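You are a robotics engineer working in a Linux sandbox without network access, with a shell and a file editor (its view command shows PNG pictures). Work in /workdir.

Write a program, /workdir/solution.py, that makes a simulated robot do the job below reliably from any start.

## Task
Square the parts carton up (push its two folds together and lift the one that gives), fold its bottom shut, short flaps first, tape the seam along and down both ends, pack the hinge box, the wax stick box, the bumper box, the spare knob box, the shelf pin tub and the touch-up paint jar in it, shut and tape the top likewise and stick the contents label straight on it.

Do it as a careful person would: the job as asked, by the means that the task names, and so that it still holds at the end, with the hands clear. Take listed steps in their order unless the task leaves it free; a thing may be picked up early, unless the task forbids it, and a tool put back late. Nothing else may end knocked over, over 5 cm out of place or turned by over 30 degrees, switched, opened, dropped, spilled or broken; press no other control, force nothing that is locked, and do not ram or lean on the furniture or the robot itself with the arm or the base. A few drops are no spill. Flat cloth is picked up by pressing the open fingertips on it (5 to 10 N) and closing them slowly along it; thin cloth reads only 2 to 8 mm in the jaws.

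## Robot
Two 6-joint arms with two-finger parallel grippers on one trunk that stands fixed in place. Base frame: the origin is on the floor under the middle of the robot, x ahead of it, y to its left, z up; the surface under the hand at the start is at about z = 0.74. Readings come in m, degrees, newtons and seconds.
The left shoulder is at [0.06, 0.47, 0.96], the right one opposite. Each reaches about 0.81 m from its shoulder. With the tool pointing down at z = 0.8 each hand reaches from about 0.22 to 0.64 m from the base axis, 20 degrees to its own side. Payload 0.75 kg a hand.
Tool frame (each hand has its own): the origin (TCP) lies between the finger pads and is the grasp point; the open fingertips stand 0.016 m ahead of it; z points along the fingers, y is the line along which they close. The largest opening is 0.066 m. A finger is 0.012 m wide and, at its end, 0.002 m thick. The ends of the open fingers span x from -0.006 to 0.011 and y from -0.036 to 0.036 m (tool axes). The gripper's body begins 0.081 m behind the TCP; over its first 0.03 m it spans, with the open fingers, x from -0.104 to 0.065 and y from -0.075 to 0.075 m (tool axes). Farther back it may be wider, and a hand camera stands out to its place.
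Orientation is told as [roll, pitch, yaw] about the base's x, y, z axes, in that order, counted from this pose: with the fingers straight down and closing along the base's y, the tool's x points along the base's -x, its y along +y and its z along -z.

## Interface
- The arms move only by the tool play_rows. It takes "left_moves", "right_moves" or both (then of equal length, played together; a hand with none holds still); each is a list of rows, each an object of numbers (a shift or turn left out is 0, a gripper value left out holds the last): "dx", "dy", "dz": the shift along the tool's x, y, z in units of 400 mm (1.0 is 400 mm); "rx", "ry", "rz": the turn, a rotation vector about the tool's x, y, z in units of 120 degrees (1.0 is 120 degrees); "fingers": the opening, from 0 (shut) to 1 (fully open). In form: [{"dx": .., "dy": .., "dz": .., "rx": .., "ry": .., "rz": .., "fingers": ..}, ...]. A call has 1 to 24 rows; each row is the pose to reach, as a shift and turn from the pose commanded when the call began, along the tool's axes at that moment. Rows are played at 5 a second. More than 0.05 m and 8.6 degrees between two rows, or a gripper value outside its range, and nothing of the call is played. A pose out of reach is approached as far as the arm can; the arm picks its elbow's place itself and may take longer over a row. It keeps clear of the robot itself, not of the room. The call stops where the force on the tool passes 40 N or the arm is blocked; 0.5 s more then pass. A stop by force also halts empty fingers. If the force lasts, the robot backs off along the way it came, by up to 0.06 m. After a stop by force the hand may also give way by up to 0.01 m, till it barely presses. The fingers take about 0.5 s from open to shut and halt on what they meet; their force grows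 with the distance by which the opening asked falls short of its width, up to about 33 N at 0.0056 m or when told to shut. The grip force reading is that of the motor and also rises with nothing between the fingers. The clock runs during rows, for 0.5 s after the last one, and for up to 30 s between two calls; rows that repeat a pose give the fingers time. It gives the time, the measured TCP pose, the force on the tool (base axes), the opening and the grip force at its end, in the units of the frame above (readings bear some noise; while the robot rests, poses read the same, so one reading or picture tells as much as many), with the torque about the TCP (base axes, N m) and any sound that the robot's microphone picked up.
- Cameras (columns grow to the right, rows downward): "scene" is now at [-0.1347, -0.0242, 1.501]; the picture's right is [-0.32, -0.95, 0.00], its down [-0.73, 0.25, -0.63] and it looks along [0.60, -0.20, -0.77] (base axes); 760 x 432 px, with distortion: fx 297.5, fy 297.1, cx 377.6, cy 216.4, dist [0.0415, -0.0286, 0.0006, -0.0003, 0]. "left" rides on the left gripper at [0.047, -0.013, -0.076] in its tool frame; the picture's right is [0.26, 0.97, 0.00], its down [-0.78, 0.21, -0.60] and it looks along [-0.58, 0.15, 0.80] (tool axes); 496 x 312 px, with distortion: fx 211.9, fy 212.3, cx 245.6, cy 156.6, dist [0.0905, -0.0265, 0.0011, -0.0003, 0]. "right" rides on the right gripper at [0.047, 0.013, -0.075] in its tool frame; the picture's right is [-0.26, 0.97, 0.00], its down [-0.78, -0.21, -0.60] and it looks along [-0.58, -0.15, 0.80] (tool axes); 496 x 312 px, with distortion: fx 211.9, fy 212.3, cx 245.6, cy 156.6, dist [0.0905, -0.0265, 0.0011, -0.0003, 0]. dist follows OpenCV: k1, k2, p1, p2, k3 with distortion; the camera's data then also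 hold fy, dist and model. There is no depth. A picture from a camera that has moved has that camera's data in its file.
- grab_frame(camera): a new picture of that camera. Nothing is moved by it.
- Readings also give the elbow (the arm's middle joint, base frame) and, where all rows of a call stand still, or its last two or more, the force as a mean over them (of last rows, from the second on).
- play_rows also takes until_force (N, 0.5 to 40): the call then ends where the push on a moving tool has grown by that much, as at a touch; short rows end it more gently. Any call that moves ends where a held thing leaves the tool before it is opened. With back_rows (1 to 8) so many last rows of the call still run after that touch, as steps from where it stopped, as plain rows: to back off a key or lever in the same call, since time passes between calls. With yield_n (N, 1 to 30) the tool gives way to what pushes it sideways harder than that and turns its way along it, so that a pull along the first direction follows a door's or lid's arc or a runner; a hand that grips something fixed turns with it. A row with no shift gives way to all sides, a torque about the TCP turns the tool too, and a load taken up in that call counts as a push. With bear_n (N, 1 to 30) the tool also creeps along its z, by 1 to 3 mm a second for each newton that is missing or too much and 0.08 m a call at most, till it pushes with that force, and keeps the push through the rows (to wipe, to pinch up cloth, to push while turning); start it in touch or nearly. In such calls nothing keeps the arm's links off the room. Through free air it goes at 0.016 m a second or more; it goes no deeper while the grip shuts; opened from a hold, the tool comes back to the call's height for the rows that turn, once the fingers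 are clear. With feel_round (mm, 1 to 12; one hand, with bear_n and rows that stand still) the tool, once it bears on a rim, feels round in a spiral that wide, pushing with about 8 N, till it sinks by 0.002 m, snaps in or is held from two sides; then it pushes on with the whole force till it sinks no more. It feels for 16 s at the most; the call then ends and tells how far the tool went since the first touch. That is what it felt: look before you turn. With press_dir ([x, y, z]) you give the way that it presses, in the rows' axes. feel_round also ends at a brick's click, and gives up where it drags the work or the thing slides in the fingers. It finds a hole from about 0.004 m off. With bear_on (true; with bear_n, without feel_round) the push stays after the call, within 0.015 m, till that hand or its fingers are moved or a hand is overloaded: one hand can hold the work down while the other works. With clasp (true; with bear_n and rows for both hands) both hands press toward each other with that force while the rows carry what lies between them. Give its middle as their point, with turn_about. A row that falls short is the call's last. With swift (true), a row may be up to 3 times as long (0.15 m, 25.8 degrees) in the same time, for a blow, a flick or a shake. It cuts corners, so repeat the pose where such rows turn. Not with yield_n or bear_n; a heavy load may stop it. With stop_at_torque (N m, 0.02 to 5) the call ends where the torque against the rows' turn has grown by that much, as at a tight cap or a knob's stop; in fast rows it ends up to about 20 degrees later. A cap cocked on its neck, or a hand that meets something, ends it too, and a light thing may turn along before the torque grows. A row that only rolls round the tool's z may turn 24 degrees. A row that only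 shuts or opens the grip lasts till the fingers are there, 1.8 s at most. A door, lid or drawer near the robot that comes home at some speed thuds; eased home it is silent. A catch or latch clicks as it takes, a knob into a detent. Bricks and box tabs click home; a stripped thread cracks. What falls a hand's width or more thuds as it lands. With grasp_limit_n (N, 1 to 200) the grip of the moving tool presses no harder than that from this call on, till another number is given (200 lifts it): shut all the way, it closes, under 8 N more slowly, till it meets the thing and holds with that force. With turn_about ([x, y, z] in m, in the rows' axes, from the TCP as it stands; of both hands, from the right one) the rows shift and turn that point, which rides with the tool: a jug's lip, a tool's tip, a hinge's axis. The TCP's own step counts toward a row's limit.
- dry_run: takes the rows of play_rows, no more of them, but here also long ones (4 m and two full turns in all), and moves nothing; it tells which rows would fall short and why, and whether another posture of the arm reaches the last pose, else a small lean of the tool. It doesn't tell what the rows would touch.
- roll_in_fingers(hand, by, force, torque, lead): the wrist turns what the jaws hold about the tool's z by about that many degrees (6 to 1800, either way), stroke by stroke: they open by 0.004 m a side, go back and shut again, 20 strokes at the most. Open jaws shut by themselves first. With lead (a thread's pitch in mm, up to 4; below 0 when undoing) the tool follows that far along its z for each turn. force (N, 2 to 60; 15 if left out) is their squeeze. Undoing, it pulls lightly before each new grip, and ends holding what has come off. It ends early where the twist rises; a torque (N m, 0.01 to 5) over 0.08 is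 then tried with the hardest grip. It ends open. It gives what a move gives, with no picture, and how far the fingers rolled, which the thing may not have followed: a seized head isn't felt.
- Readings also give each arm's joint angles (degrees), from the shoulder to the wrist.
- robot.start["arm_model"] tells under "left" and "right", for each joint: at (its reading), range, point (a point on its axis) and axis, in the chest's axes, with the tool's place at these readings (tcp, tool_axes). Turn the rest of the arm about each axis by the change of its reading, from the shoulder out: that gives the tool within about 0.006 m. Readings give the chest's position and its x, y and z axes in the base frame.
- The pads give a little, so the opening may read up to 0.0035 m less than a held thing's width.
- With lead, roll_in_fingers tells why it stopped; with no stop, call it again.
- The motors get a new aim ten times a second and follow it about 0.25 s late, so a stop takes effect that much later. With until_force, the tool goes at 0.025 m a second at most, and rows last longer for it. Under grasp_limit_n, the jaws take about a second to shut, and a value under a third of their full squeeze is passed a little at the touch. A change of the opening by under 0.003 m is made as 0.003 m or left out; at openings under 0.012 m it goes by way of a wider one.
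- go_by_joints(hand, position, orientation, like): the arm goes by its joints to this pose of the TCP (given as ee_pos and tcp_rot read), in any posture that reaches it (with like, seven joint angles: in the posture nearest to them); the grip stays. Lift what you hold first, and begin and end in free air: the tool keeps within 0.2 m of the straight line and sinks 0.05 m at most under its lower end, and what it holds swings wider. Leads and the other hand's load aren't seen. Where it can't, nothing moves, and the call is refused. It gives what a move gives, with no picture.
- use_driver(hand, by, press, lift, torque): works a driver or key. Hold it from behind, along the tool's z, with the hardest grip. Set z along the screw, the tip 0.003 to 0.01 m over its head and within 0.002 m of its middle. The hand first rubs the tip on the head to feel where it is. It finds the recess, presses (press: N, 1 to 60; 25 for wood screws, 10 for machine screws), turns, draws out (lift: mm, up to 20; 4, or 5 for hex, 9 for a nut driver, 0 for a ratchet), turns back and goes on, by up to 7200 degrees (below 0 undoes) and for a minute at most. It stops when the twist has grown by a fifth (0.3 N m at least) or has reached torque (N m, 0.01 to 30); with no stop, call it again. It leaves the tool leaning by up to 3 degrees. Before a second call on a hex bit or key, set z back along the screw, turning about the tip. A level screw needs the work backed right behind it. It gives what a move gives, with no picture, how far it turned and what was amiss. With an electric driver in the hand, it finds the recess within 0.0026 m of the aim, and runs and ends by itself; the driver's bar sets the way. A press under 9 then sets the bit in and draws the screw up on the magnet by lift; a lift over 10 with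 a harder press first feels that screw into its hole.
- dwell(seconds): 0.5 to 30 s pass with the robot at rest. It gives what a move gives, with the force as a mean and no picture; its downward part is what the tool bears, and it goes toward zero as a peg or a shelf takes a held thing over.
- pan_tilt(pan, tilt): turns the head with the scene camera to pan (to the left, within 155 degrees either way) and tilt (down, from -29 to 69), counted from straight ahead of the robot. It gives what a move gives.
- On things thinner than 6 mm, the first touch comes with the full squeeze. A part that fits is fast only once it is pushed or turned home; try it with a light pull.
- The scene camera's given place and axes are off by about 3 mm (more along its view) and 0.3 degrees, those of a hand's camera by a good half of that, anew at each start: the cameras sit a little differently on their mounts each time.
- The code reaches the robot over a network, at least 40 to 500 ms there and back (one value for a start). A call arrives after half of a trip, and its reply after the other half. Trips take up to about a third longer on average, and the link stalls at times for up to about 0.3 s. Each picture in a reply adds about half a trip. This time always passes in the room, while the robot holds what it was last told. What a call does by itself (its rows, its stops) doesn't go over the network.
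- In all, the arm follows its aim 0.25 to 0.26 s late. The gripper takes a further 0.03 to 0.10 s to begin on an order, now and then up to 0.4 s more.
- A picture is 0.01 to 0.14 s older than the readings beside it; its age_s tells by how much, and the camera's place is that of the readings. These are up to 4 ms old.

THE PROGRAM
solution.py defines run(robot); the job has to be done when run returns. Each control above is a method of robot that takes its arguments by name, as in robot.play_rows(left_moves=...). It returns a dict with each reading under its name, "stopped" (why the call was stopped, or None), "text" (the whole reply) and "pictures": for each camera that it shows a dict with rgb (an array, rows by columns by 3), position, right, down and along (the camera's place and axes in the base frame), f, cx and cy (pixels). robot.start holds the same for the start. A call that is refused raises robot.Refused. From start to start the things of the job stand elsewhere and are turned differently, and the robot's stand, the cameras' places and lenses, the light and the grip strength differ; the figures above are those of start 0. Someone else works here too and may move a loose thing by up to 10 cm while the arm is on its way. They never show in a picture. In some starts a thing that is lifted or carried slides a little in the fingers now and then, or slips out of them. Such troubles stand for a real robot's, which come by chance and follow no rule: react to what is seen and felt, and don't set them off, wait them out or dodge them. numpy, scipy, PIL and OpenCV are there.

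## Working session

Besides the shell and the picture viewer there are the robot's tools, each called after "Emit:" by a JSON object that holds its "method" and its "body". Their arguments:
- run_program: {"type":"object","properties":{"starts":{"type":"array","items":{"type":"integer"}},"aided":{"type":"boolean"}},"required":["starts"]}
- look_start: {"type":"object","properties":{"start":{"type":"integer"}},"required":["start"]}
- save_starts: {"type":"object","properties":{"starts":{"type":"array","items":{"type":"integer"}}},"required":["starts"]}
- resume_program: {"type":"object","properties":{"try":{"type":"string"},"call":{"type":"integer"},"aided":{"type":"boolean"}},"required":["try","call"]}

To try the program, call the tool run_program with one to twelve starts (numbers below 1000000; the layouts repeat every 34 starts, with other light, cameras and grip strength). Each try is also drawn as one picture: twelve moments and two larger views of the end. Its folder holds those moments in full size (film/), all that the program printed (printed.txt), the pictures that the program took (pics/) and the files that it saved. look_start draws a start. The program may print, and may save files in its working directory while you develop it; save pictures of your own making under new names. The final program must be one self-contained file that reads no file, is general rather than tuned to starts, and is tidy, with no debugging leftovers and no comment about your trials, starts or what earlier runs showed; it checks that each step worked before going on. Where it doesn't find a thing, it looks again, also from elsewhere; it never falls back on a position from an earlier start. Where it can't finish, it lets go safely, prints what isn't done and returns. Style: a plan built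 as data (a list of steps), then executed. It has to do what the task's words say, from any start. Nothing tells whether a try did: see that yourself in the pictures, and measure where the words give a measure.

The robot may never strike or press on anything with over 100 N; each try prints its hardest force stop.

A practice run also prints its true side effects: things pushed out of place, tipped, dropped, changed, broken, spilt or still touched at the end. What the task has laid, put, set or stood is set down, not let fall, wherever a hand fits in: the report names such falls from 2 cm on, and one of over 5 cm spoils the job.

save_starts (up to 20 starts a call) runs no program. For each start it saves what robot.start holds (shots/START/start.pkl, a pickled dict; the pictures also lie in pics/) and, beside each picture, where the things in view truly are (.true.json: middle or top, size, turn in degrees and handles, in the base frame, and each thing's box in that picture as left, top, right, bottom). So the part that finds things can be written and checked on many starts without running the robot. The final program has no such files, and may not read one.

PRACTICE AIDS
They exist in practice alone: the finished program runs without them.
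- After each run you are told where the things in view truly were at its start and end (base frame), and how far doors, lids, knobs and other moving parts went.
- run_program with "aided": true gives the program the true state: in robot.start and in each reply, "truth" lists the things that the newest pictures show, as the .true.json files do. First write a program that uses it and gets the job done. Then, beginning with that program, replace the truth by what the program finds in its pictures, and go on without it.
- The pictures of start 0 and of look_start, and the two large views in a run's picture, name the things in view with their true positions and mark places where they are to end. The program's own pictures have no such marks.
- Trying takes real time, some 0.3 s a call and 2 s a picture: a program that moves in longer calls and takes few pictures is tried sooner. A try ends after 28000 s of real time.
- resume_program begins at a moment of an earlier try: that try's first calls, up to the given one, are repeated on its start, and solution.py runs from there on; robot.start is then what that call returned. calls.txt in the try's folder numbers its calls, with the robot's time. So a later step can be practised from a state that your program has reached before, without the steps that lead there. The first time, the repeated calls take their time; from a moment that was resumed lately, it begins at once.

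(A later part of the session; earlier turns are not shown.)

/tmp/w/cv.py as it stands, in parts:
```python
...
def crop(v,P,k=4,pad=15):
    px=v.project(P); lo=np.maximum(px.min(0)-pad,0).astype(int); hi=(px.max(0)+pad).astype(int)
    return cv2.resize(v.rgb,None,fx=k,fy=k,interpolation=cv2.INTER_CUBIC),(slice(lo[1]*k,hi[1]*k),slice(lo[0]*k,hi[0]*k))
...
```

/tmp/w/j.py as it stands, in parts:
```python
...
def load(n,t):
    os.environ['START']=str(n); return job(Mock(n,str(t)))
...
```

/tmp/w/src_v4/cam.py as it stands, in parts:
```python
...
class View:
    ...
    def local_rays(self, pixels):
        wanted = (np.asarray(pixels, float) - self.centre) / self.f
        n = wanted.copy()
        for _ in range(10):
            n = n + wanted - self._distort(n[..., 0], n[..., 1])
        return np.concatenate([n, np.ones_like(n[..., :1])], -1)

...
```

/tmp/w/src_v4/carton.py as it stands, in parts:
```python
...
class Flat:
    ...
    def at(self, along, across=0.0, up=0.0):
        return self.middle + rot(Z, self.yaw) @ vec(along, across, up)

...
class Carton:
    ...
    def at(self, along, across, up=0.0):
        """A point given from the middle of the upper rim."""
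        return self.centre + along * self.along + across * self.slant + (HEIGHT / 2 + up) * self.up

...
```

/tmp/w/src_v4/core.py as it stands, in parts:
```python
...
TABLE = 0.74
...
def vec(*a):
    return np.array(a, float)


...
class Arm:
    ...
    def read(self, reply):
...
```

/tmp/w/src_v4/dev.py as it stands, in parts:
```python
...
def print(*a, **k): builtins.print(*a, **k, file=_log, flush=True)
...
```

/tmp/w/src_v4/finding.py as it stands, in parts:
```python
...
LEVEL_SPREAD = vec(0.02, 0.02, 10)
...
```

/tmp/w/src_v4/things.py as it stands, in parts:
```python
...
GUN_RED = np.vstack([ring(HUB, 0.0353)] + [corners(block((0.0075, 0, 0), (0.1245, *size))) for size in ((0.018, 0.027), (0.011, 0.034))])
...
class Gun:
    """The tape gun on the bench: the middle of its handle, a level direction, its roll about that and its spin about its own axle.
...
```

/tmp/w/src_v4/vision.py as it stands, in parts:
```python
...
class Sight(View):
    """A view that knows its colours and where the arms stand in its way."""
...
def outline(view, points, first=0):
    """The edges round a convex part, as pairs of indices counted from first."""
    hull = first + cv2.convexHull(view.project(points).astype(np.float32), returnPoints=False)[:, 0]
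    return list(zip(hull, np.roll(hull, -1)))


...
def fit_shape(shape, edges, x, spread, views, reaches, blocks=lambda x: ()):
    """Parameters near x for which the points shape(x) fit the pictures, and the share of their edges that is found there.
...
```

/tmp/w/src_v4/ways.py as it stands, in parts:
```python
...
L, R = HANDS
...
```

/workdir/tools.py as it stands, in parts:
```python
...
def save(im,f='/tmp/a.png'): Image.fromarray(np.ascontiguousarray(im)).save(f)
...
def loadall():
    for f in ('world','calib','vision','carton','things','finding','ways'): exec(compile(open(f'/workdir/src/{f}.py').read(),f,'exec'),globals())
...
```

```bash
cd /workdir; P=runs/116_start412/pics; python3 mont.py /tmp/w/m.png 2 1.6 $P/915_scene.png $P/918_right.png $P/921_right.png $P/924_right.png; sed -n 395,470p src/skills.py; sed -n 808,909p src/skills.py; grep -n "righting_way" -A22 src/ways.py | head -60
```

```text
            raise Trouble("the carton does not stay open")
        self.note_carton(lying_tube(flat, flat.angle))

    def carry_ratings(self, K, goal):
        stages = carry_stages(K, goal)
        yield min(0.02, self.clearance(carried_surface(K, stages)) - 0.005) + max(0, 0.02 - self.clearance(K.surface()))
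        ways = carry_ways(stages)
        yield min(self.reach(hand, ways[hand]) for hand in HANDS) + 0.005
        yield self.rate_both({hand: way[5:] for hand, way in ways.items()}, CLASP_FINGERS, NOT_CARTON)

    def stands_well(self, ratings):
        K, placed = self.carton, self.placed
        if ratings == self.placed_for and np.linalg.norm(K.centre - placed.centre) < 0.015 and abs(K.yaw - placed.yaw) < 5:
            return True
        return all(rating > 0.005 for rating in ratings(K))

    def see_placed_carton(self):
        K = self.see_carton()
        if not self.stands_well(self.placed_for):
            raise Trouble("the carton is not where it was put")
        return K

    def room_on_bench(self, K):
        """A rating of how far the carton keeps from the leads of the next work place."""
        return 0.008 + 0.3 * (self.clutter.bare_to - K.surface()[:, 1].max())

    def best_place(self, ratings, places, stance, anyway=False):
        """The rating of the best of the places, and the carton there; or the carton as it is, if it stands well."""
        K = self.see_carton()
        if not anyway and not self.cramped and K.stance == stance and self.stands_well(ratings):
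            return np.inf, K
        rating, goal = best_of((Carton(*at, stance, K.flaps if K.stance == stance else (0, 0)) for at in places),
                               lambda goal: one_by_one(ratings(goal), self.carry_ratings(K, goal)), 0.014)
        there = goal is not None and K.stance == stance and np.linalg.norm(goal.centre - K.centre) < 0.004 and abs(goal.yaw - K.yaw) < 2
        return rating, K if there and not anyway else goal

    def relocate(self, ratings, rating, goal):
        if rating < -0.004:
            raise OutOfReach("there is no place for the carton that both hands can reach")
        if goal is not self.carton:
            print('  goal', goal.centre, goal.yaw)  # DEV
            self.carry(goal)
        self.placed, self.placed_for, self.cramped = goal, ratings, False

    def carry(self, goal):
        """Clasp the carton between both hands, lift it, turn it about its length and set it down at the goal."""
        K = self.get_ready(self.see_carton, lambda K: carry_ways(carry_stages(K, goal)), CLASP_FINGERS)
        (first, *over, last), force = carry_stages(K, goal), CARRIES[K.stance, goal.stance].force
        self.trace(clasp(*first, gap=0.014))
        for hand in HANDS:
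            self.settle(hand)
        self.trace(joined(clasp(*first, gap=0.001), clasp(*first, force=force)), step=0.007); show(self, L); show(self, R); carton(self)
        self.trace(clasp(*over[0], force=force), step=0.015); box_truth(self)
        self.trace(joined(*(clasp(*stage, force=force) for stage in over[1:])), step=0.015, turn=5); show(self, L); show(self, R); box_truth(self)
        self.trace(clasp(last[0] + 0.012 * Z, *last[1:], force=force), step=0.015)
        self.trace(clasp(last[0] - 0.004 * Z, *last[1:], force=force), step=0.006)
        self.note_carton(goal)
        skew = 0.0
        for _ in range(3 if goal.stance == ON_FLAPS and goal.flaps[0] < 30 else 0):
            if abs(self.see_carton().shear) < 1.2:
                break
            skew = np.clip(skew + self.carton.shear, -8, 8)
            self.trace(clasp(*last, force=force, skew=skew))
        self.trace(joined(clasp(*last, skew=skew), clasp(*last, gap=0.012, skew=skew), beside(last)), step=0.008)
        self.see_carton()


# ---------------------------------------------------------------- shutting and taping

FOLD_TO = {"short": 140, "long": 86}


class Sealer(Erector):
    jammed = gun_home = taped = None
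    tape_force = 6



class Labeller(Packer):
    pincher = L

    def best_turn(self, K):
        """How well the label can be brought onto the carton, and with the fingers turned how far from its length."""
        def ratings(turn):
            yield self.rate(hand, laying_way(K, hand, turn), 0, skip)
            yield self.rate(hand, pinching_way(self.feeder, hand, turn), 0.35, skip, K.blocks()) + 0.002

        hand, skip = self.pincher, NOT_CARTON + ("label",)
        return best_of(LABEL_TURNS, ratings, 0.014)

    def label_ratings(self, K):
        presser = OTHER[self.pincher]
        yield min(self.clearance(K.surface()) - 0.005, self.room_on_bench(K))
        yield self.rate(presser, dab_way(K, presser, 0.046) + dab_way(K, presser, -0.048), 0.7, NOT_CARTON)
        yield self.best_turn(K)[0]

    def bring_to_labelling_place(self):
        """The left hand is to lay the label on, or the right one where that reaches better."""
        self.rest()
        self.see_feeder()
        found = {}
        for self.pincher, places in LABEL_PLACES.items():
            self.placed_for = None
            found[self.pincher] = self.best_place(self.label_ratings, places, UPRIGHT)
            if found[self.pincher][0] > 0.006:
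                break
        self.pincher = max(found, key=lambda hand: found[hand][0])
        self.relocate(self.label_ratings, *found[self.pincher])

    def take_label(self):
        """Put the carton where the label can be laid on it, and peel the label off the feeder."""
        if self.held[self.pincher] is not None:
            return
        self.bring_to_labelling_place()
        hand, K = self.pincher, self.see_placed_carton()
        _, self.turn = self.best_turn(K)
        print('  turn', hand, self.turn)  # DEV
        if self.turn is None:
            raise OutOfReach("the label cannot be brought onto the carton")
        feeder = self.get_ready(self.see_feeder, lambda feeder: {hand: pinching_way(feeder, hand, self.turn)}, {hand: 0.35})
        _, near, at, *up = pinching_way(feeder, hand, self.turn)
        self.go(hand, *near)
        self.settle(hand)
        self.go(hand, *at, step=0.01)
        self.settle(hand); show(self, hand)
        self.grip(hand, 0)
        self.trace({hand: up}, step=0.008); label_true(self, K)
        del self.things["label"]
        self.held[hand] = np.array([(0, 0, 0.02, 0.01)])

    def label_pivot(self, hand):
        """How far the label has turned between the fingers."""
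        p, axes = self.pose(hand)
        for pan in (-10, 5, -25):
            pivot, share = fit_hanging_label(p + 0.016 * axes[:, 2], axes @ pinch_axes(hand, 0, self.turn).T, SIDE[hand], self.scene(pan))
            print('  label pivot', pivot, share)  # DEV
            if share > 0.5:
                return pivot if abs(pivot) > 3 else 0.0
        self.let_go(hand)
        self.grip(hand, 0.35)
        raise Trouble("the label is not between the fingers")

    def lay_label(self):
        """Lay the label down; the other hand holds it there while the fingers let go."""
        hand, presser = self.pincher, OTHER[self.pincher]
        K = self.get_ready(self.see_carton, lambda K: {hand: laying_way(K, hand, self.turn)}, {hand: None}); label_true(self, K)
        way, dab = laying_way(K, hand, self.turn - self.label_pivot(hand)), dab_way(K, presser, 0.03)
        self.go(hand, *way[1])
        self.settle(hand)
        self.trace({hand: way[2:-2]}, step=0.005); label_true(self, K); show(self, hand)
        self.make_ready(presser, dab, 0.7)
        self.settle(presser)
        self.trace({presser: dab[1:]}, step=0.01); label_true(self, K)
        self.let_go(hand)
        self.grip(hand, 0.15)
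        self.trace({hand: way[-2:-1]}, step=0.004)
        self.trace({hand: way[-1:]}); label_true(self, K)

    def press_label(self):
        """Press the label on all along, and see that it lies straight on the carton."""
        K, hand = self.carton, OTHER[self.pincher]
        self.rest(self.pincher)
        if self.arm[hand].push.any():
            self.trace({hand: dab_way(K, hand, 0.03)[1:2]}, step=0.012)
        else:
            self.make_ready(hand, dab_way(K, hand, 0.046), 0.7)
        for toward in (0.046, 0, -0.025, -0.048):
            high, over, near, on = dab_way(K, hand, toward)
            self.trace({hand: [over, near, on]}, step=0.012); label_true(self, K)
            self.trace({hand: [near, over]}, step=0.012)
        self.trace({hand: [high]})
        self.rest()
        K = self.see_carton(); label_true(self, K)
        top = K.at(0, 0, 0.002)
        label = self.search("label on the carton", lambda view: find_label(view, top - 0.12, top + 0.12, top[2], K.yaw), fit_label, (-10, 5, -25))
        print('  label at', (label.middle - top) @ rot(Z, K.yaw), label.yaw - K.yaw)  # DEV
        if abs(label.yaw - K.yaw) > 6:
            raise Trouble("the label is not straight")
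162:def righting_way(gun, goal, axes):
163-    """The hand takes the handle from above, carries the gun low to the goal's place and yaw, and rolls it as far as the goal."""
164-    grip = GUN_GRIP[0] * X + 0.003 * gun.axes[2], gun.axes.T @ axes
165-    guns = [Gun(gun.handle + (goal.handle - gun.handle) * k, gun.yaw + (goal.yaw - gun.yaw) * k, gun.roll, gun.spin) for k in np.linspace(0, 1, 13)]
166-    start = gun.roll if gun.roll * goal.roll >= 0 else -gun.roll
167-    guns += [Gun(goal.handle, goal.yaw, roll, gun.spin) for roll in np.linspace(start, goal.roll, 8)[1:]]
168-    first, *_, last = poses = [placed(grip, each.handle, each.axes) for each in guns]
169-    return ([(first[0] - back * axes[:, 2], axes) for back in (0.09, 0.04, 0)], [raised(pose, 0.008) for pose in poses] + [last],
170-            [(last[0] - back * last[1][:, 2], last[1]) for back in (0.045, 0.08)], guns)
171-
172-
173-def berth_pose(K, item, grip, along, up, inset=0.0):
174-    """The item leans toward the carton's middle, so that the gripper fits between the flaps, and stands on its inner edge."""
175-    berth = BERTHS[item.name]
176-    half = np.copysign(item.size[1] / 2, berth.across)
177-    axes = rot(K.along, 460 * berth.across) @ rot(Z, K.yaw)
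178-    edge = vec(*K.at(along, berth.across * (1 - inset) - half)[:2], TABLE + berth.level + up)
179-    return placed(grip, edge + half * axes[:, 1], axes)
180-
181-
182-def packing_way(K, item, grip, inset=0.25):
183-    """Over the carton, in between the flaps (nearer to the middle by inset), down, along to the berth, down onto it.
184-
```

View /tmp/w/m.png

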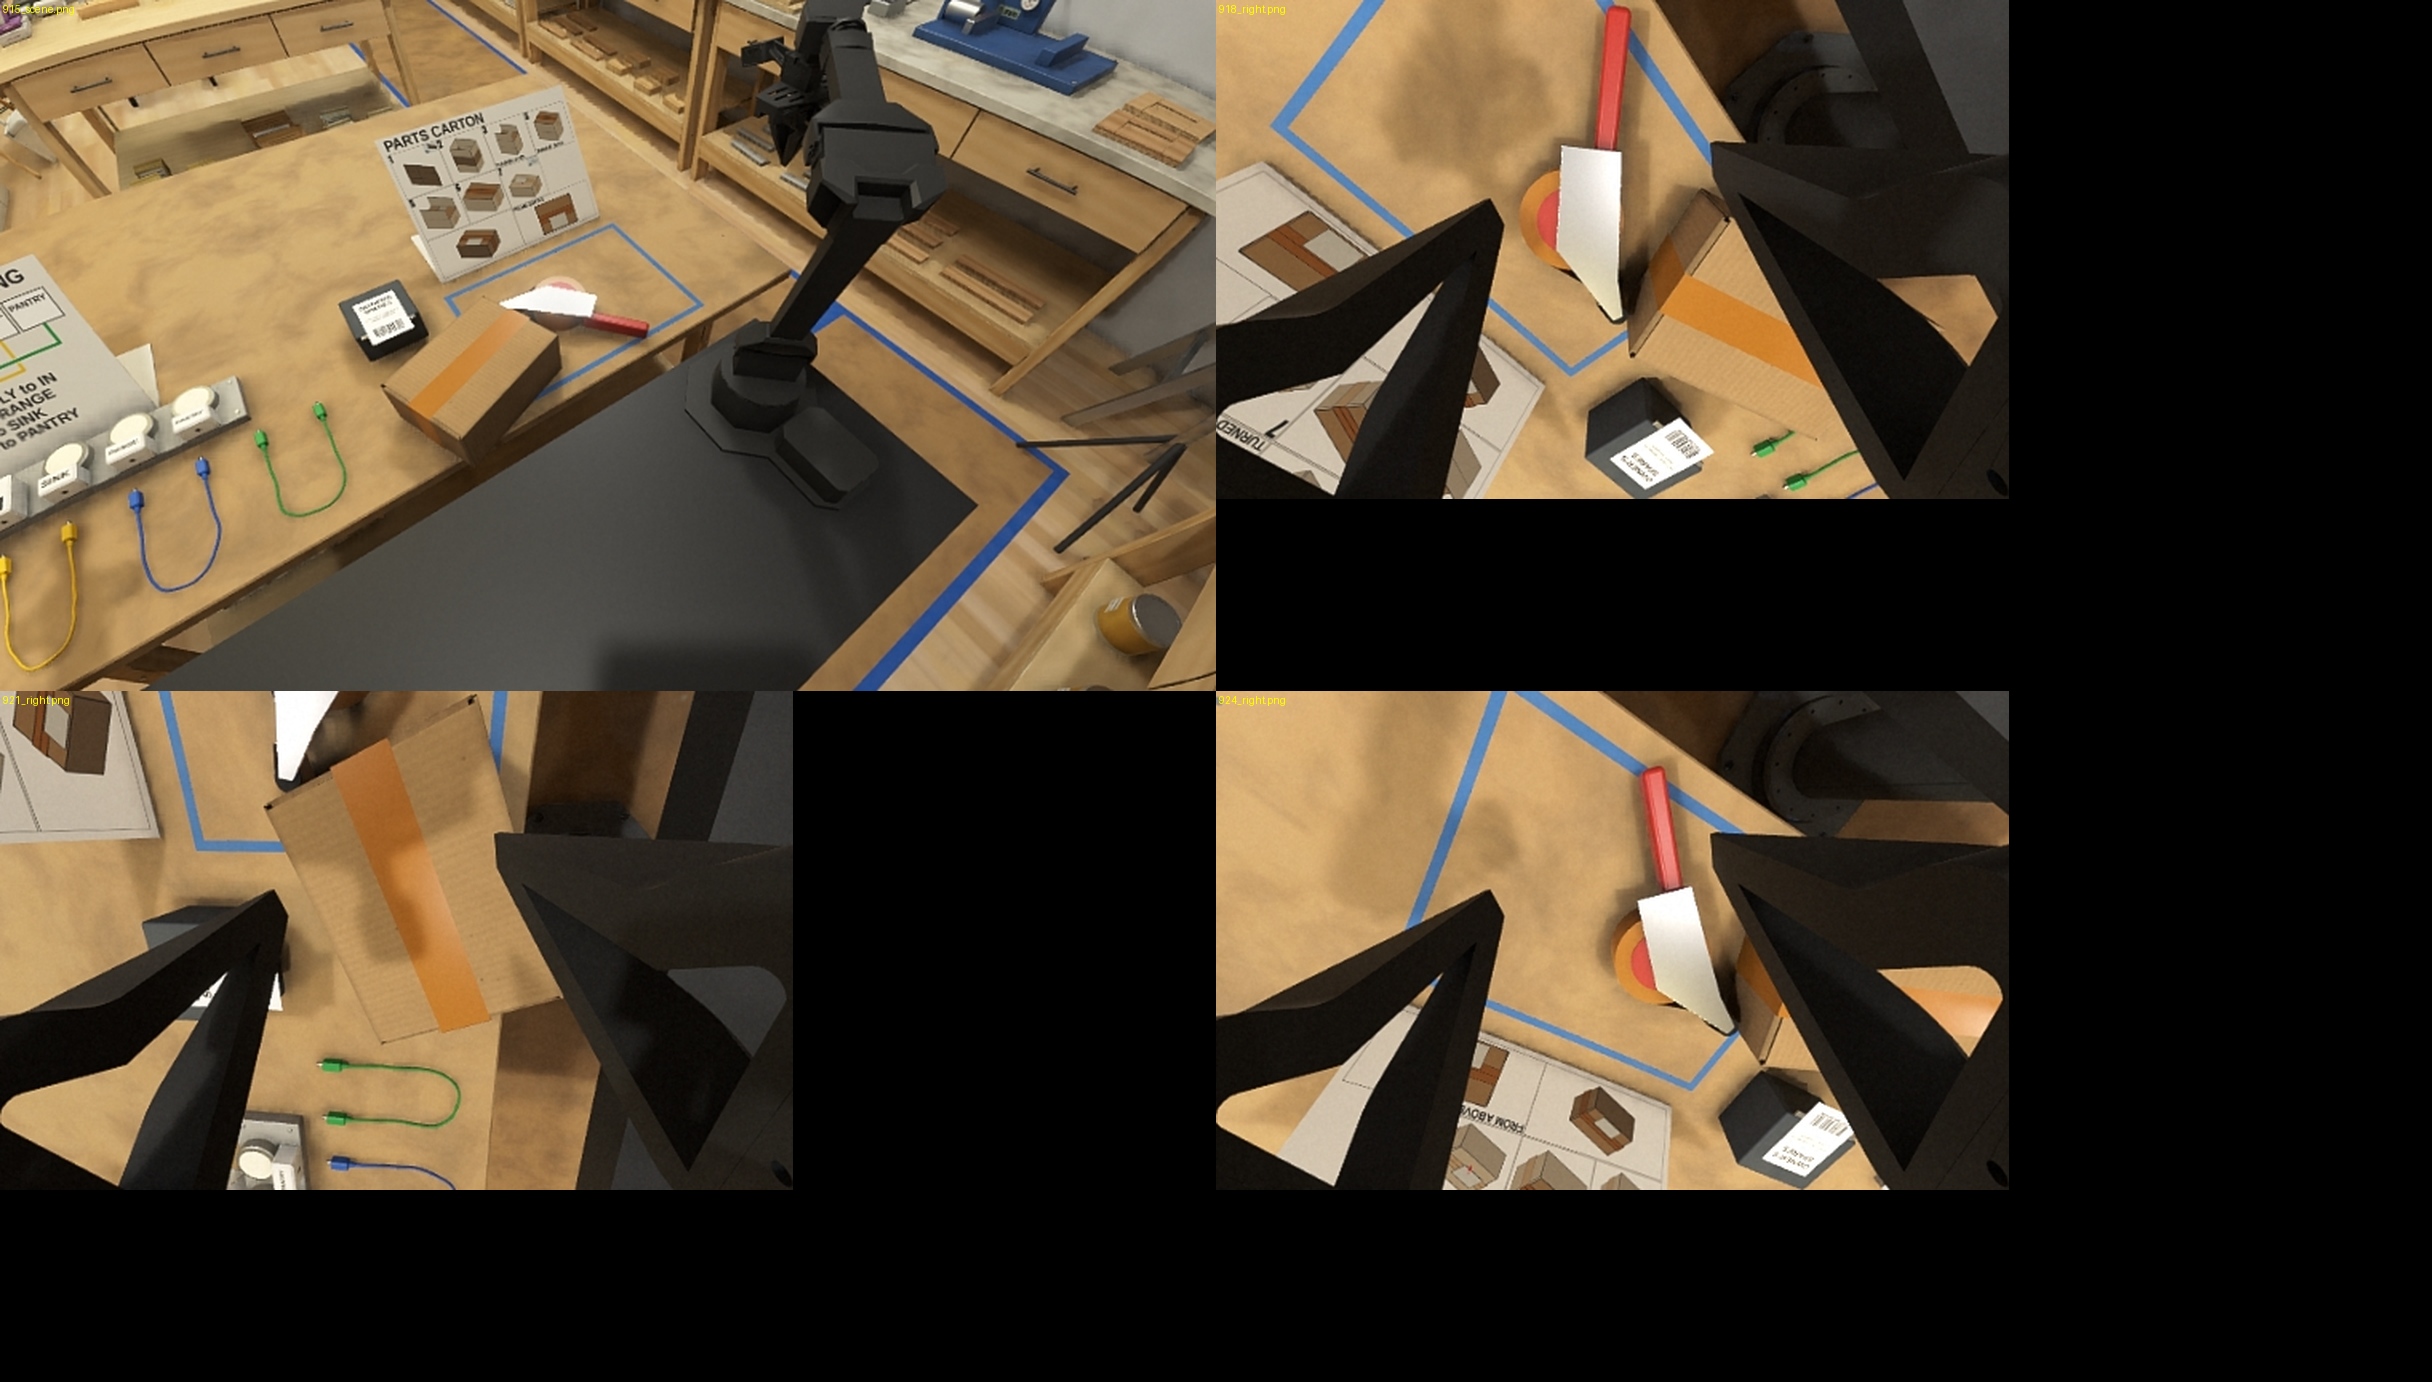

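```bash
cd /workdir; cat > /tmp/w/pl.py <<'E'
import os; os.chdir('/workdir'); exec(open('tools.py').read().split('#END')[0]); loadall()
D,fit=pickle.load(open('/tmp/w/v412.pkl','rb'))
V={}
for n,d in D.items():
    s=Sight.__new__(Sight); s.__dict__.update(d); s.maps={}; V[n]=s
if __name__=='__main__':
    print([m for m in dir(View) if not m.startswith('_')])
    from PIL import Image
    for n,box in (('918_right',(180,0,290,215)),('924_right',(235,35,345,225)),('915_scene',(300,160,420,220))):
        v=V[n]; im=Image.fromarray(v.rgb).crop(box); im=im.resize((im.width*5,im.height*5),Image.BICUBIC); im.save(f'/tmp/w/z{n}.png')
        m=((v.light>0.1)&(v.blue>0.2)).astype(np.uint8); m[:box[1]]=0; m[box[3]:]=0; m[:,:box[0]]=0; m[:,box[2]:]=0
        c=max(cv2.findContours(m,cv2.RETR_EXTERNAL,cv2.CHAIN_APPROX_NONE)[0],key=cv2.contourArea)
        print(n,cv2.approxPolyDP(c,1.3,True)[:,0].tolist())
E
python3 /tmp/w/pl.py; sed -n 1,70p src/cam.py; python3 mont.py /tmp/w/m.png 3 1 /tmp/w/z918_right.png /tmp/w/z924_right.png /tmp/w/z915_scene.png
```

```text
['adjusted', 'carry', 'local_rays', 'project', 'sample', 'shows', 'top_view']
918_right [[216, 91], [213, 156], [249, 199], [253, 197], [250, 178], [253, 96]]
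924_right [[264, 131], [275, 184], [284, 189], [288, 189], [289, 191], [287, 193], [292, 196], [293, 195], [289, 191], [291, 189], [295, 193], [299, 192], [302, 197], [307, 199], [306, 201], [309, 202], [308, 205], [309, 204], [313, 208], [308, 200], [310, 195], [306, 193], [310, 190], [312, 185], [297, 123]]
915_scene [[372, 184], [350, 174], [339, 176], [333, 181], [313, 188], [312, 190], [316, 192], [369, 197]]


# ---------------------------------------------------------------- cameras

class View:
    """A picture with its camera model."""

    def __init__(self, picture):
        self.rgb = np.ascontiguousarray(picture["rgb"])
        self.height, self.width = self.rgb.shape[:2]
        self.p = np.array(picture["position"], float)
        u, _, vt = np.linalg.svd(np.column_stack([picture["right"], picture["down"], picture["along"]]))
        self.R = u @ vt
        self.f = vec(picture["f"], picture.get("fy", picture["f"]))
        self.centre = vec(picture["cx"], picture["cy"])
        self.dist = np.array(picture.get("dist", np.zeros(5)), float)

    def carry(self, old, new):
        """Move the camera with its hand from one tool pose to another."""
        R = new[1] @ old[1].T
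        self.p, self.R = new[0] + R @ (self.p - old[0]), R @ self.R

    def adjusted(self, fix):
        """The camera pose after a small shift (mm) and turn (degrees) on its mount."""
        return self.p + self.R @ fix[:3] / 1000, self.R @ turned(fix[3:])

    def _distort(self, x, y):
        k1, k2, p1, p2, k3 = self.dist
        r = np.minimum(x * x + y * y, 2.6)
        g = 1 + r * (k1 + r * (k2 + r * k3))
        return np.stack([x * g + 2 * p1 * x * y + p2 * (r + 2 * x * x),
                         y * g + p1 * (r + 2 * y * y) + 2 * p2 * x * y], -1)

    def project(self, points):
        c = (np.asarray(points, float) - self.p) @ self.R
        depth = np.maximum(c[..., 2], 1e-3)
        x, y = np.clip(c[..., 0] / depth, -4, 4), np.clip(c[..., 1] / depth, -4, 4)
        return np.where(c[..., 2:] > 0.01, self._distort(x, y) * self.f + self.centre, -1000.0)

    def local_rays(self, pixels):
        wanted = (np.asarray(pixels, float) - self.centre) / self.f
        n = wanted.copy()
        for _ in range(10):
            n = n + wanted - self._distort(n[..., 0], n[..., 1])
        return np.concatenate([n, np.ones_like(n[..., :1])], -1)

    def shows(self, pixels, margin=2):
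        return np.all((pixels > margin) & (pixels < vec(self.width, self.height) - 1 - margin), -1)

    def sample(self, image, pixels):
        shape = pixels.shape[:-1]
        grid = np.clip(pixels, -10, 3000).astype(np.float32).reshape(shape[0], -1, 2)
        return cv2.remap(image, grid[..., 0], grid[..., 1], cv2.INTER_LINEAR).reshape(shape + image.shape[2:])

    def top_view(self, image, xs, ys, z=TABLE):
        """The image laid on a level plane; rows follow xs, columns ys."""
        x, y = np.meshgrid(xs, ys, indexing="ij")
        return self.sample(image, self.project(np.stack([x, y, np.full_like(x, z)], -1)))


# ---------------------------------------------------------------- calibration on the taped rectangle

MARK = vec(0.328, 0.438)


def blueness(view):
    rgb = view.rgb.astype(np.float32) + 6
    return cv2.GaussianBlur(np.log(rgb[..., 2] / rgb[..., 0]), (0, 0), 0.6)
```

View /tmp/w/m.png

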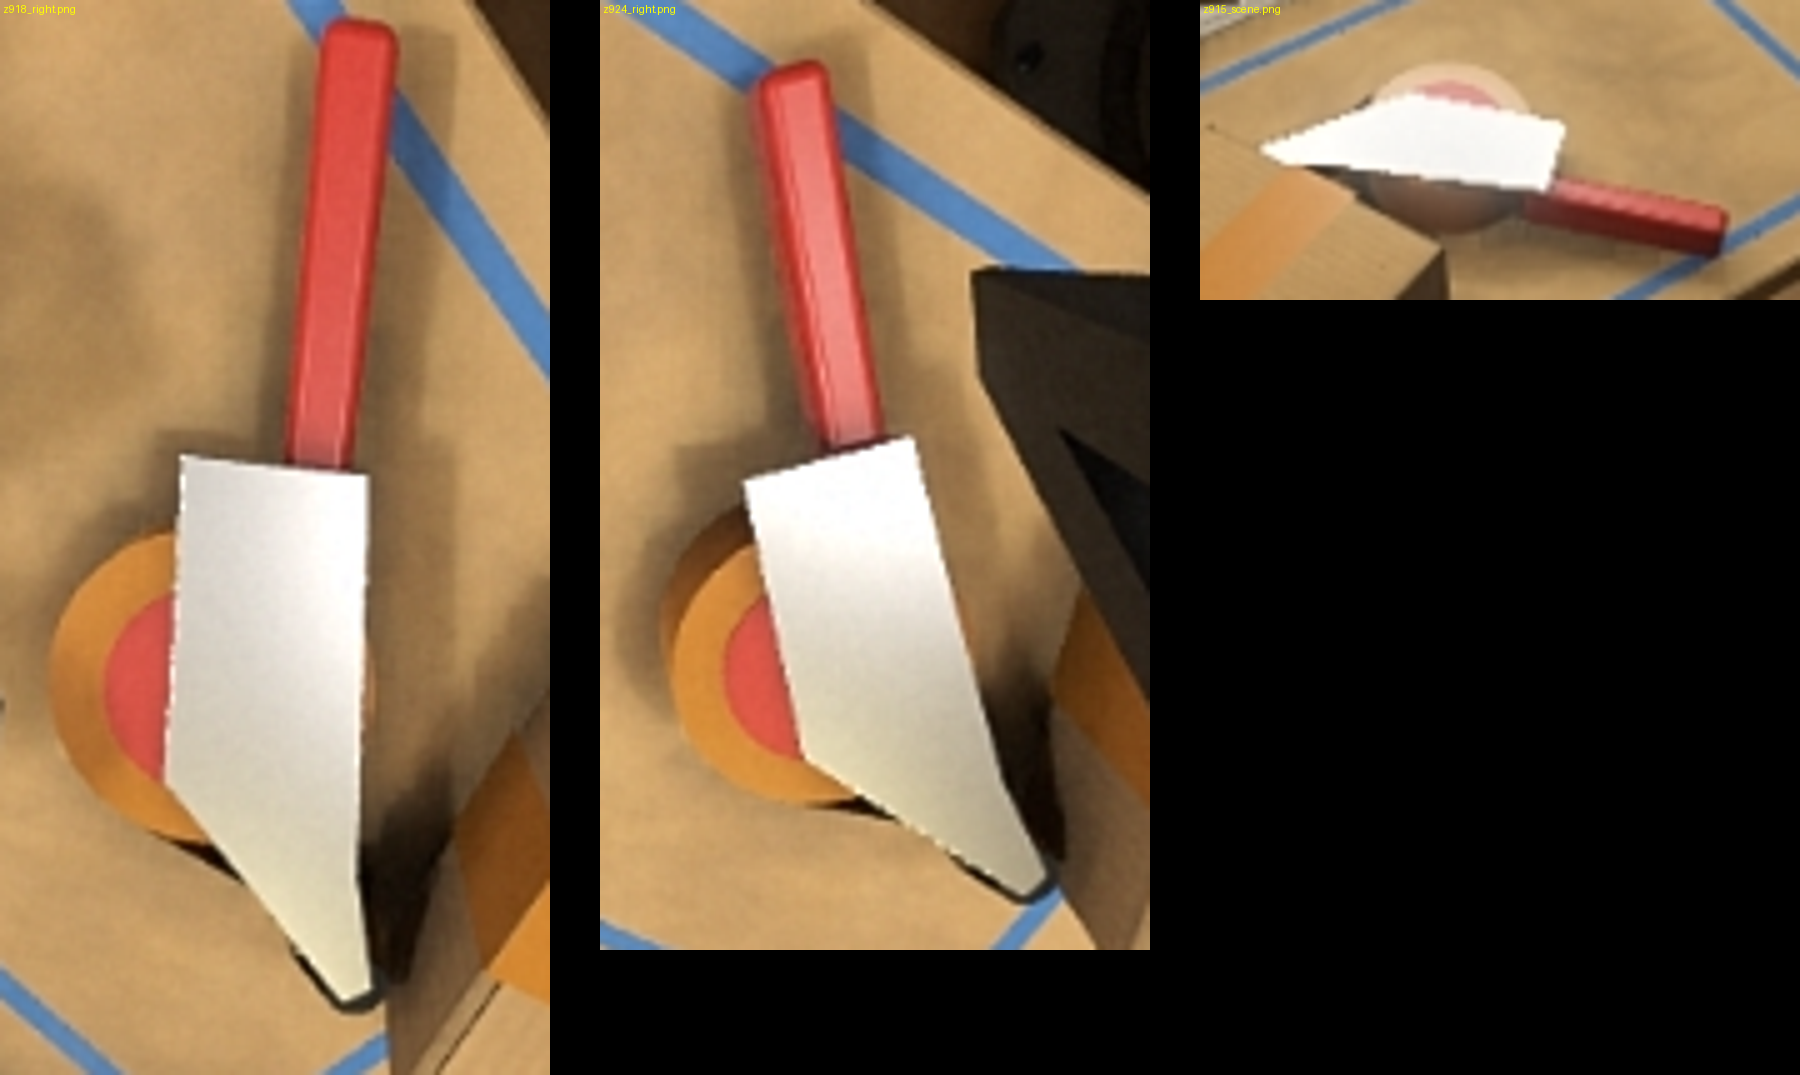

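```bash
cd /workdir; cat > /tmp/w/pl2.py <<'E'
exec(open('/tmp/w/pl.py').read().split("if __name__")[0])
a=np.array([(181,456),(369,477),(357,880),(371,988),(343,1002),(165,780),(360,20)])/5+[180,0]-.5
b=(np.array([(744,481),(913,436),(1003,780),(1046,877),(1023,897),(804,757),(793,62)])-[600,0])/5+[235,35]-.5
va,vb=V['918_right'],V['924_right']
def ray(v,px):
    r=v.local_rays(px)@v.R.T; return r/np.linalg.norm(r,axis=1)[:,None]
P=[]
for ra,rb in zip(ray(va,a),ray(vb,b)):
    t=np.linalg.lstsq(np.column_stack([ra,-rb]),vb.p-va.p,rcond=None)[0]
    pa,pb=va.p+t[0]*ra,vb.p+t[1]*rb; P.append((pa+pb)/2); print(P[-1].round(4),round(P[-1][2]-TABLE,4),round(np.linalg.norm(pa-pb),4))
def edges(view,pts): return [("red",outline(view,pts))]
g=Gun(vec(.351,-.426),43,180,0)
def moved(x): return Gun(x,x[2],180,0)
x,share=fit_shape(lambda x:moved(x).at(GUN_RED[18:]),edges,[.351,-.426,43],LEVEL_SPREAD,[va,vb,V['915_scene']],(.014,.007,.003))
g=moved(x); print(x,share,g.handle)
print(((np.array(P)-g.handle)@g.axes).round(4))
for v,px in ((va,a),(vb,b)):
    r=ray(v,px); Q=v.p+r*((TABLE+.058-v.p[2])/r[:,2])[:,None]; print(((Q-g.handle)@g.axes).round(4))
E
python3 /tmp/w/pl2.py; ls runs/095_start139/pics | tail -30 | tr '\n' ' '; grep -n -i "fallen\|Trouble" runs/095_start139/log.txt | head -20; grep -l "fallen" runs/*/log.txt | tr '\n' ' '
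```

```text
[ 0.4201 -0.4184  0.7943] 0.0543 0.0008
[ 0.3812 -0.3771  0.7913] 0.0513 0.0006
[ 0.4713 -0.2742  0.7965] 0.0565 0.0015
[ 0.4942 -0.2401  0.8044] 0.0644 0.0005
[ 0.5061 -0.2417  0.8039] 0.0639 0.0003
[ 0.4959 -0.3466  0.7996] 0.0596 0.0001
[ 0.3095 -0.4668  0.7716] 0.0316 0.0016
[ 0.3523 -0.4271 43.8376] 0.640625 [ 0.3523 -0.4271  0.769 ]
[[ 0.0549  0.0407 -0.0253]
 [ 0.0555 -0.0161 -0.0223]
 [ 0.1918 -0.0279 -0.0275]
 [ 0.232  -0.0366 -0.0354]
 [ 0.2394 -0.0272 -0.0349]
 [ 0.1594  0.0414 -0.0306]
 [-0.0584 -0.001  -0.0026]]
[[ 0.0547  0.0404 -0.029 ]
 [ 0.0548 -0.0156 -0.029 ]
 [ 0.1917 -0.0273 -0.029 ]
 [ 0.2362 -0.0374 -0.029 ]
 [ 0.2434 -0.0278 -0.029 ]
 [ 0.1602  0.0416 -0.029 ]
 [-0.0527 -0.0007 -0.029 ]]
[[ 0.0534  0.0407 -0.029 ]
 [ 0.0531 -0.0147 -0.029 ]
 [ 0.19   -0.0278 -0.029 ]
 [ 0.2379 -0.0385 -0.029 ]
 [ 0.2449 -0.0288 -0.029 ]
 [ 0.1604  0.0413 -0.029 ]
 [-0.0586  0.0034 -0.029 ]]
624_right.json 624_right.png 627_right.json 627_right.png 630_right.json 630_right.png 633_scene.json 633_scene.png 637_scene.json 637_scene.png 641_right.json 641_right.png 644_right.json 644_right.png 647_right.json 647_right.png 651_scene.json 651_scene.png 654_scene.json 654_scene.png 658_right.json 658_right.png 661_right.json 661_right.png 664_right.json 664_right.png 667_scene.json 667_scene.png 669_scene.json 669_scene.png 7:  fallen [(0, 0, 108, 0.0), (0, 0, 76, 0.0), (0, 0, 92, 0.0), (-90, -21, 124, 0.0), (-90, -21, 132, 0.0), (-90, -21, 132, 0.0), (-90, 47, -12, 0.0)] [ 0.5853 -0.1792  0.769 ]
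10:  fallen [(-90, 47, 13, 0.16), (90, 7, 98, 0.15), (-90, 47, -22, 0.13), (180, 0, 145, 0.12), (-90, -21, 104, 0.12), (-90, 47, -30, 0.09), (-90, 47, -12, 0.07)] [ 0.4172 -0.1516  0.9062]
12:  fallen [(90, 7, 127, 0.11), (180, 0, 150, 0.1), (-90, -21, 127, 0.08), (-90, 47, -7, 0.06), (-90, 47, -26, 0.06), (-90, -21, 125, 0.06), (-90, 47, -18, 0.05)] [ 0.4758 -0.067   0.7598]
14:  fallen [(90, 7, -91, 0.17), (-90, -21, -90, 0.16), (90, 7, -88, 0.11), (180, 0, -94, 0.09), (-90, -21, -88, 0.09), (-90, 47, -179, 0.08), (180, 0, -97, 0.07)] [ 0.2618 -0.3601  0.7598]
16:Trouble: cannot find the tape gun
20:  fallen [(90, 7, 158, 0.25), (-90, -21, 150, 0.17), (-90, 47, -4, 0.08), (-90, 47, -4, 0.08), (-90, 47, -4, 0.08), (0, 0, -68, 0.0), (0, 0, -76, 0.0)] [ 0.562  -0.0675  0.7598]
22:  fallen [(-90, 47, 99, 0.15), (-90, 47, 98, 0.14), (90, 7, 157, 0.12), (-90, -21, 150, 0.1), (90, 7, 176, 0.1), (-90, 47, 101, 0.07), (-90, 47, -4, 0.04)] [ 0.4087 -0.0993  0.9062]
24:  fallen [(-90, -21, 149, 0.32), (90, 7, -65, 0.2), (90, 7, 155, 0.18), (-90, 47, 87, 0.17), (-90, 47, 78, 0.16), (90, 7, 180, 0.15), (-90, 47, -6, 0.13)] [ 0.5698 -0.0894  0.7727]
26:  fallen [(90, 7, 158, 0.14), (-90, -21, 150, 0.09), (-90, 47, -4, 0.08), (-90, 47, -4, 0.08), (-90, 47, -4, 0.08), (-90, 47, -134, 0.05), (0, 0, -68, 0.0)] [ 0.562  -0.0675  0.7598]
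28:Trouble: cannot find the tape gun
35:  fallen [(-90, -21, 139, 0.17), (-90, -21, 124, 0.08), (0, 0, 108, 0.0), (0, 0, 100, 0.0), (0, 0, 108, 0.0), (-90, -21, 140, 0.0), (-90, 47, -12, 0.0)] [ 0.5742 -0.1104  0.7727]
37:  fallen [(180, 0, -58, 0.18), (-90, 47, 97, 0.09), (90, 7, 156, 0.09), (-90, -21, 139, 0.07), (90, 7, -153, 0.05), (90, 7, 124, 0.04), (0, 0, 124, 0.03)] [ 0.4394 -0.051   0.769 ]
39:  fallen [(90, 7, 148, 0.43), (90, 7, -72, 0.14), (-90, 47, 78, 0.11), (-90, -21, 139, 0.11), (-90, 47, 82, 0.09), (-90, 47, 77, 0.09), (-90, -21, -51, 0.08)] [ 0.5565 -0.0903  0.7598]
41:  fallen [(-90, 47, -114, 0.23), (-90, 47, -110, 0.19), (-90, -21, 139, 0.07), (-90, -21, 124, 0.03), (180, 0, -98, 0.02), (0, 0, 108, 0.0), (0, 0, 100, 0.0)] [ 0.5113 -0.1215  0.9062]
43:Trouble: cannot find the tape gun
47:  fallen [(90, 7, 172, 0.08), (90, 7, 172, 0.08), (0, 0, 92, 0.0), (0, 0, 124, 0.0), (0, 0, 124, 0.0), (-90, -21, 156, 0.0), (-90, -21, -180, 0.0)] [ 0.6168 -0.152   0.7598]
49:  fallen [(90, 7, -78, 0.14), (-90, -21, -68, 0.1), (-90, 47, 99, 0.1), (-90, 47, 105, 0.09), (180, 0, -58, 0.08), (90, 7, -65, 0.07), (-90, 47, 103, 0.07)] [0.4191 0.0026 0.7598]
51:  fallen [(180, 0, -57, 0.15), (-90, 47, 66, 0.12), (90, 7, -75, 0.1), (180, 0, -54, 0.09), (-90, -21, -74, 0.08), (-90, -21, -73, 0.08), (90, 7, 172, 0.07)] [ 0.4207 -0.023   0.769 ]
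53:  fallen [(90, 7, 166, 0.11), (90, 7, 174, 0.11), (90, 7, 172, 0.1), (180, 0, 66, 0.07), (-90, -21, 54, 0.06), (-90, -21, 49, 0.06), (-90, 47, 14, 0.06)] [ 0.7633 -0.4304  0.7598]
55:Trouble: cannot find the tape gun
runs/088_start34/log.txt runs/088_start35/log.txt runs/088_start36/log.txt runs/088_start37/log.txt runs/088_start38/log.txt runs/088_start40/log.txt runs/088_start41/log.txt runs/088_start43/log.txt runs/088_start45/log.txt runs/088_start51/log.txt runs/088_start53/log.txt runs/089_start34/log.txt runs/089_start39/log.txt runs/089_start42/log.txt runs/089_start43/log.txt runs/089_start44/log.txt runs/089_start46/log.txt runs/089_start47/log.txt runs/089_start48/log.txt runs/089_start49/log.txt runs/089_start50/log.txt runs/089_start51/log.txt runs/089_start52/log.txt runs/090_start69/log.txt runs/090_start71/log.txt runs/090_start73/log.txt runs/090_start74/log.txt runs/090_start75/log.txt runs/090_start79/log.txt runs/090_start80/log.txt runs/090_start82/log.txt runs/090_start86/log.txt runs/090_start87/log.txt runs/091_start107/log.txt runs/091_start108/log.txt runs/091_start68/log.txt runs/091_start70/log.txt runs/091_start72/log.txt runs/091_start76/log.txt runs/091_start77/log.txt runs/091_start78/log.txt runs/091_start81/log.txt runs/091_start83/log.txt runs/091_start84/log.txt runs/091_start85/log.txt runs/092_start102/log.txt runs/092_start103/log.txt runs/092_start104/log.txt runs/092_start105/log.txt runs/092_start106/log.txt runs/092_start110/log.txt runs/092_start111/log.txt runs/092_start112/log.txt runs/092_start113/log.txt runs/092_start114/log.txt runs/092_start115/log.txt runs/093_start109/log.txt runs/093_start116/log.txt runs/093_start117/log.txt runs/093_start118/log.txt runs/093_start119/log.txt runs/093_start120/log.txt runs/093_start136/log.txt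 runs/093_start137/log.txt runs/093_start138/log.txt runs/093_start139/log.txt runs/093_start140/log.txt runs/095_start139/log.txt runs/097_start139/log.txt runs/098_start116/log.txt runs/098_start141/log.txt runs/098_start142/log.txt runs/098_start143/log.txt runs/098_start144/log.txt runs/098_start145/log.txt runs/098_start146/log.txt runs/098_start147/log.txt runs/098_start148/log.txt runs/098_start149/log.txt runs/098_start150/log.txt runs/099_start121/log.txt runs/100_start151/log.txt runs/100_start152/log.txt runs/100_start153/log.txt runs/100_start154/log.txt runs/100_start155/log.txt runs/100_start170/log.txt runs/100_start171/log.txt runs/100_start172/log.txt runs/100_start173/log.txt runs/100_start174/log.txt runs/100_start175/log.txt runs/100_start176/log.txt runs/102_start22/log.txt runs/102_start27/log.txt runs/102_start29/log.txt runs/102_start54/log.txt runs/102_start55/log.txt runs/102_start56/log.txt runs/102_start57/log.txt runs/102_start58/log.txt runs/102_start60/log.txt runs/102_start61/log.txt runs/102_start62/log.txt runs/102_start63/log.txt runs/104_start154/log.txt runs/104_start172/log.txt runs/104_start174/log.txt runs/104_start32/log.txt runs/104_start59/log.txt runs/104_start62/log.txt runs/104_start64/log.txt runs/104_start65/log.txt runs/104_start66/log.txt runs/104_start96/log.txt runs/104_start97/log.txt runs/110_start300/log.txt runs/110_start301/log.txt runs/110_start302/log.txt runs/110_start303/log.txt runs/110_start304/log.txt runs/110_start305/log.txt runs/110_start306/log.txt runs/110_start307/log.txt runs/110_start308/log.txt runs/110_start309/log.txt runs/110_start310/log.txt runs/110_start67/log.txt 
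```

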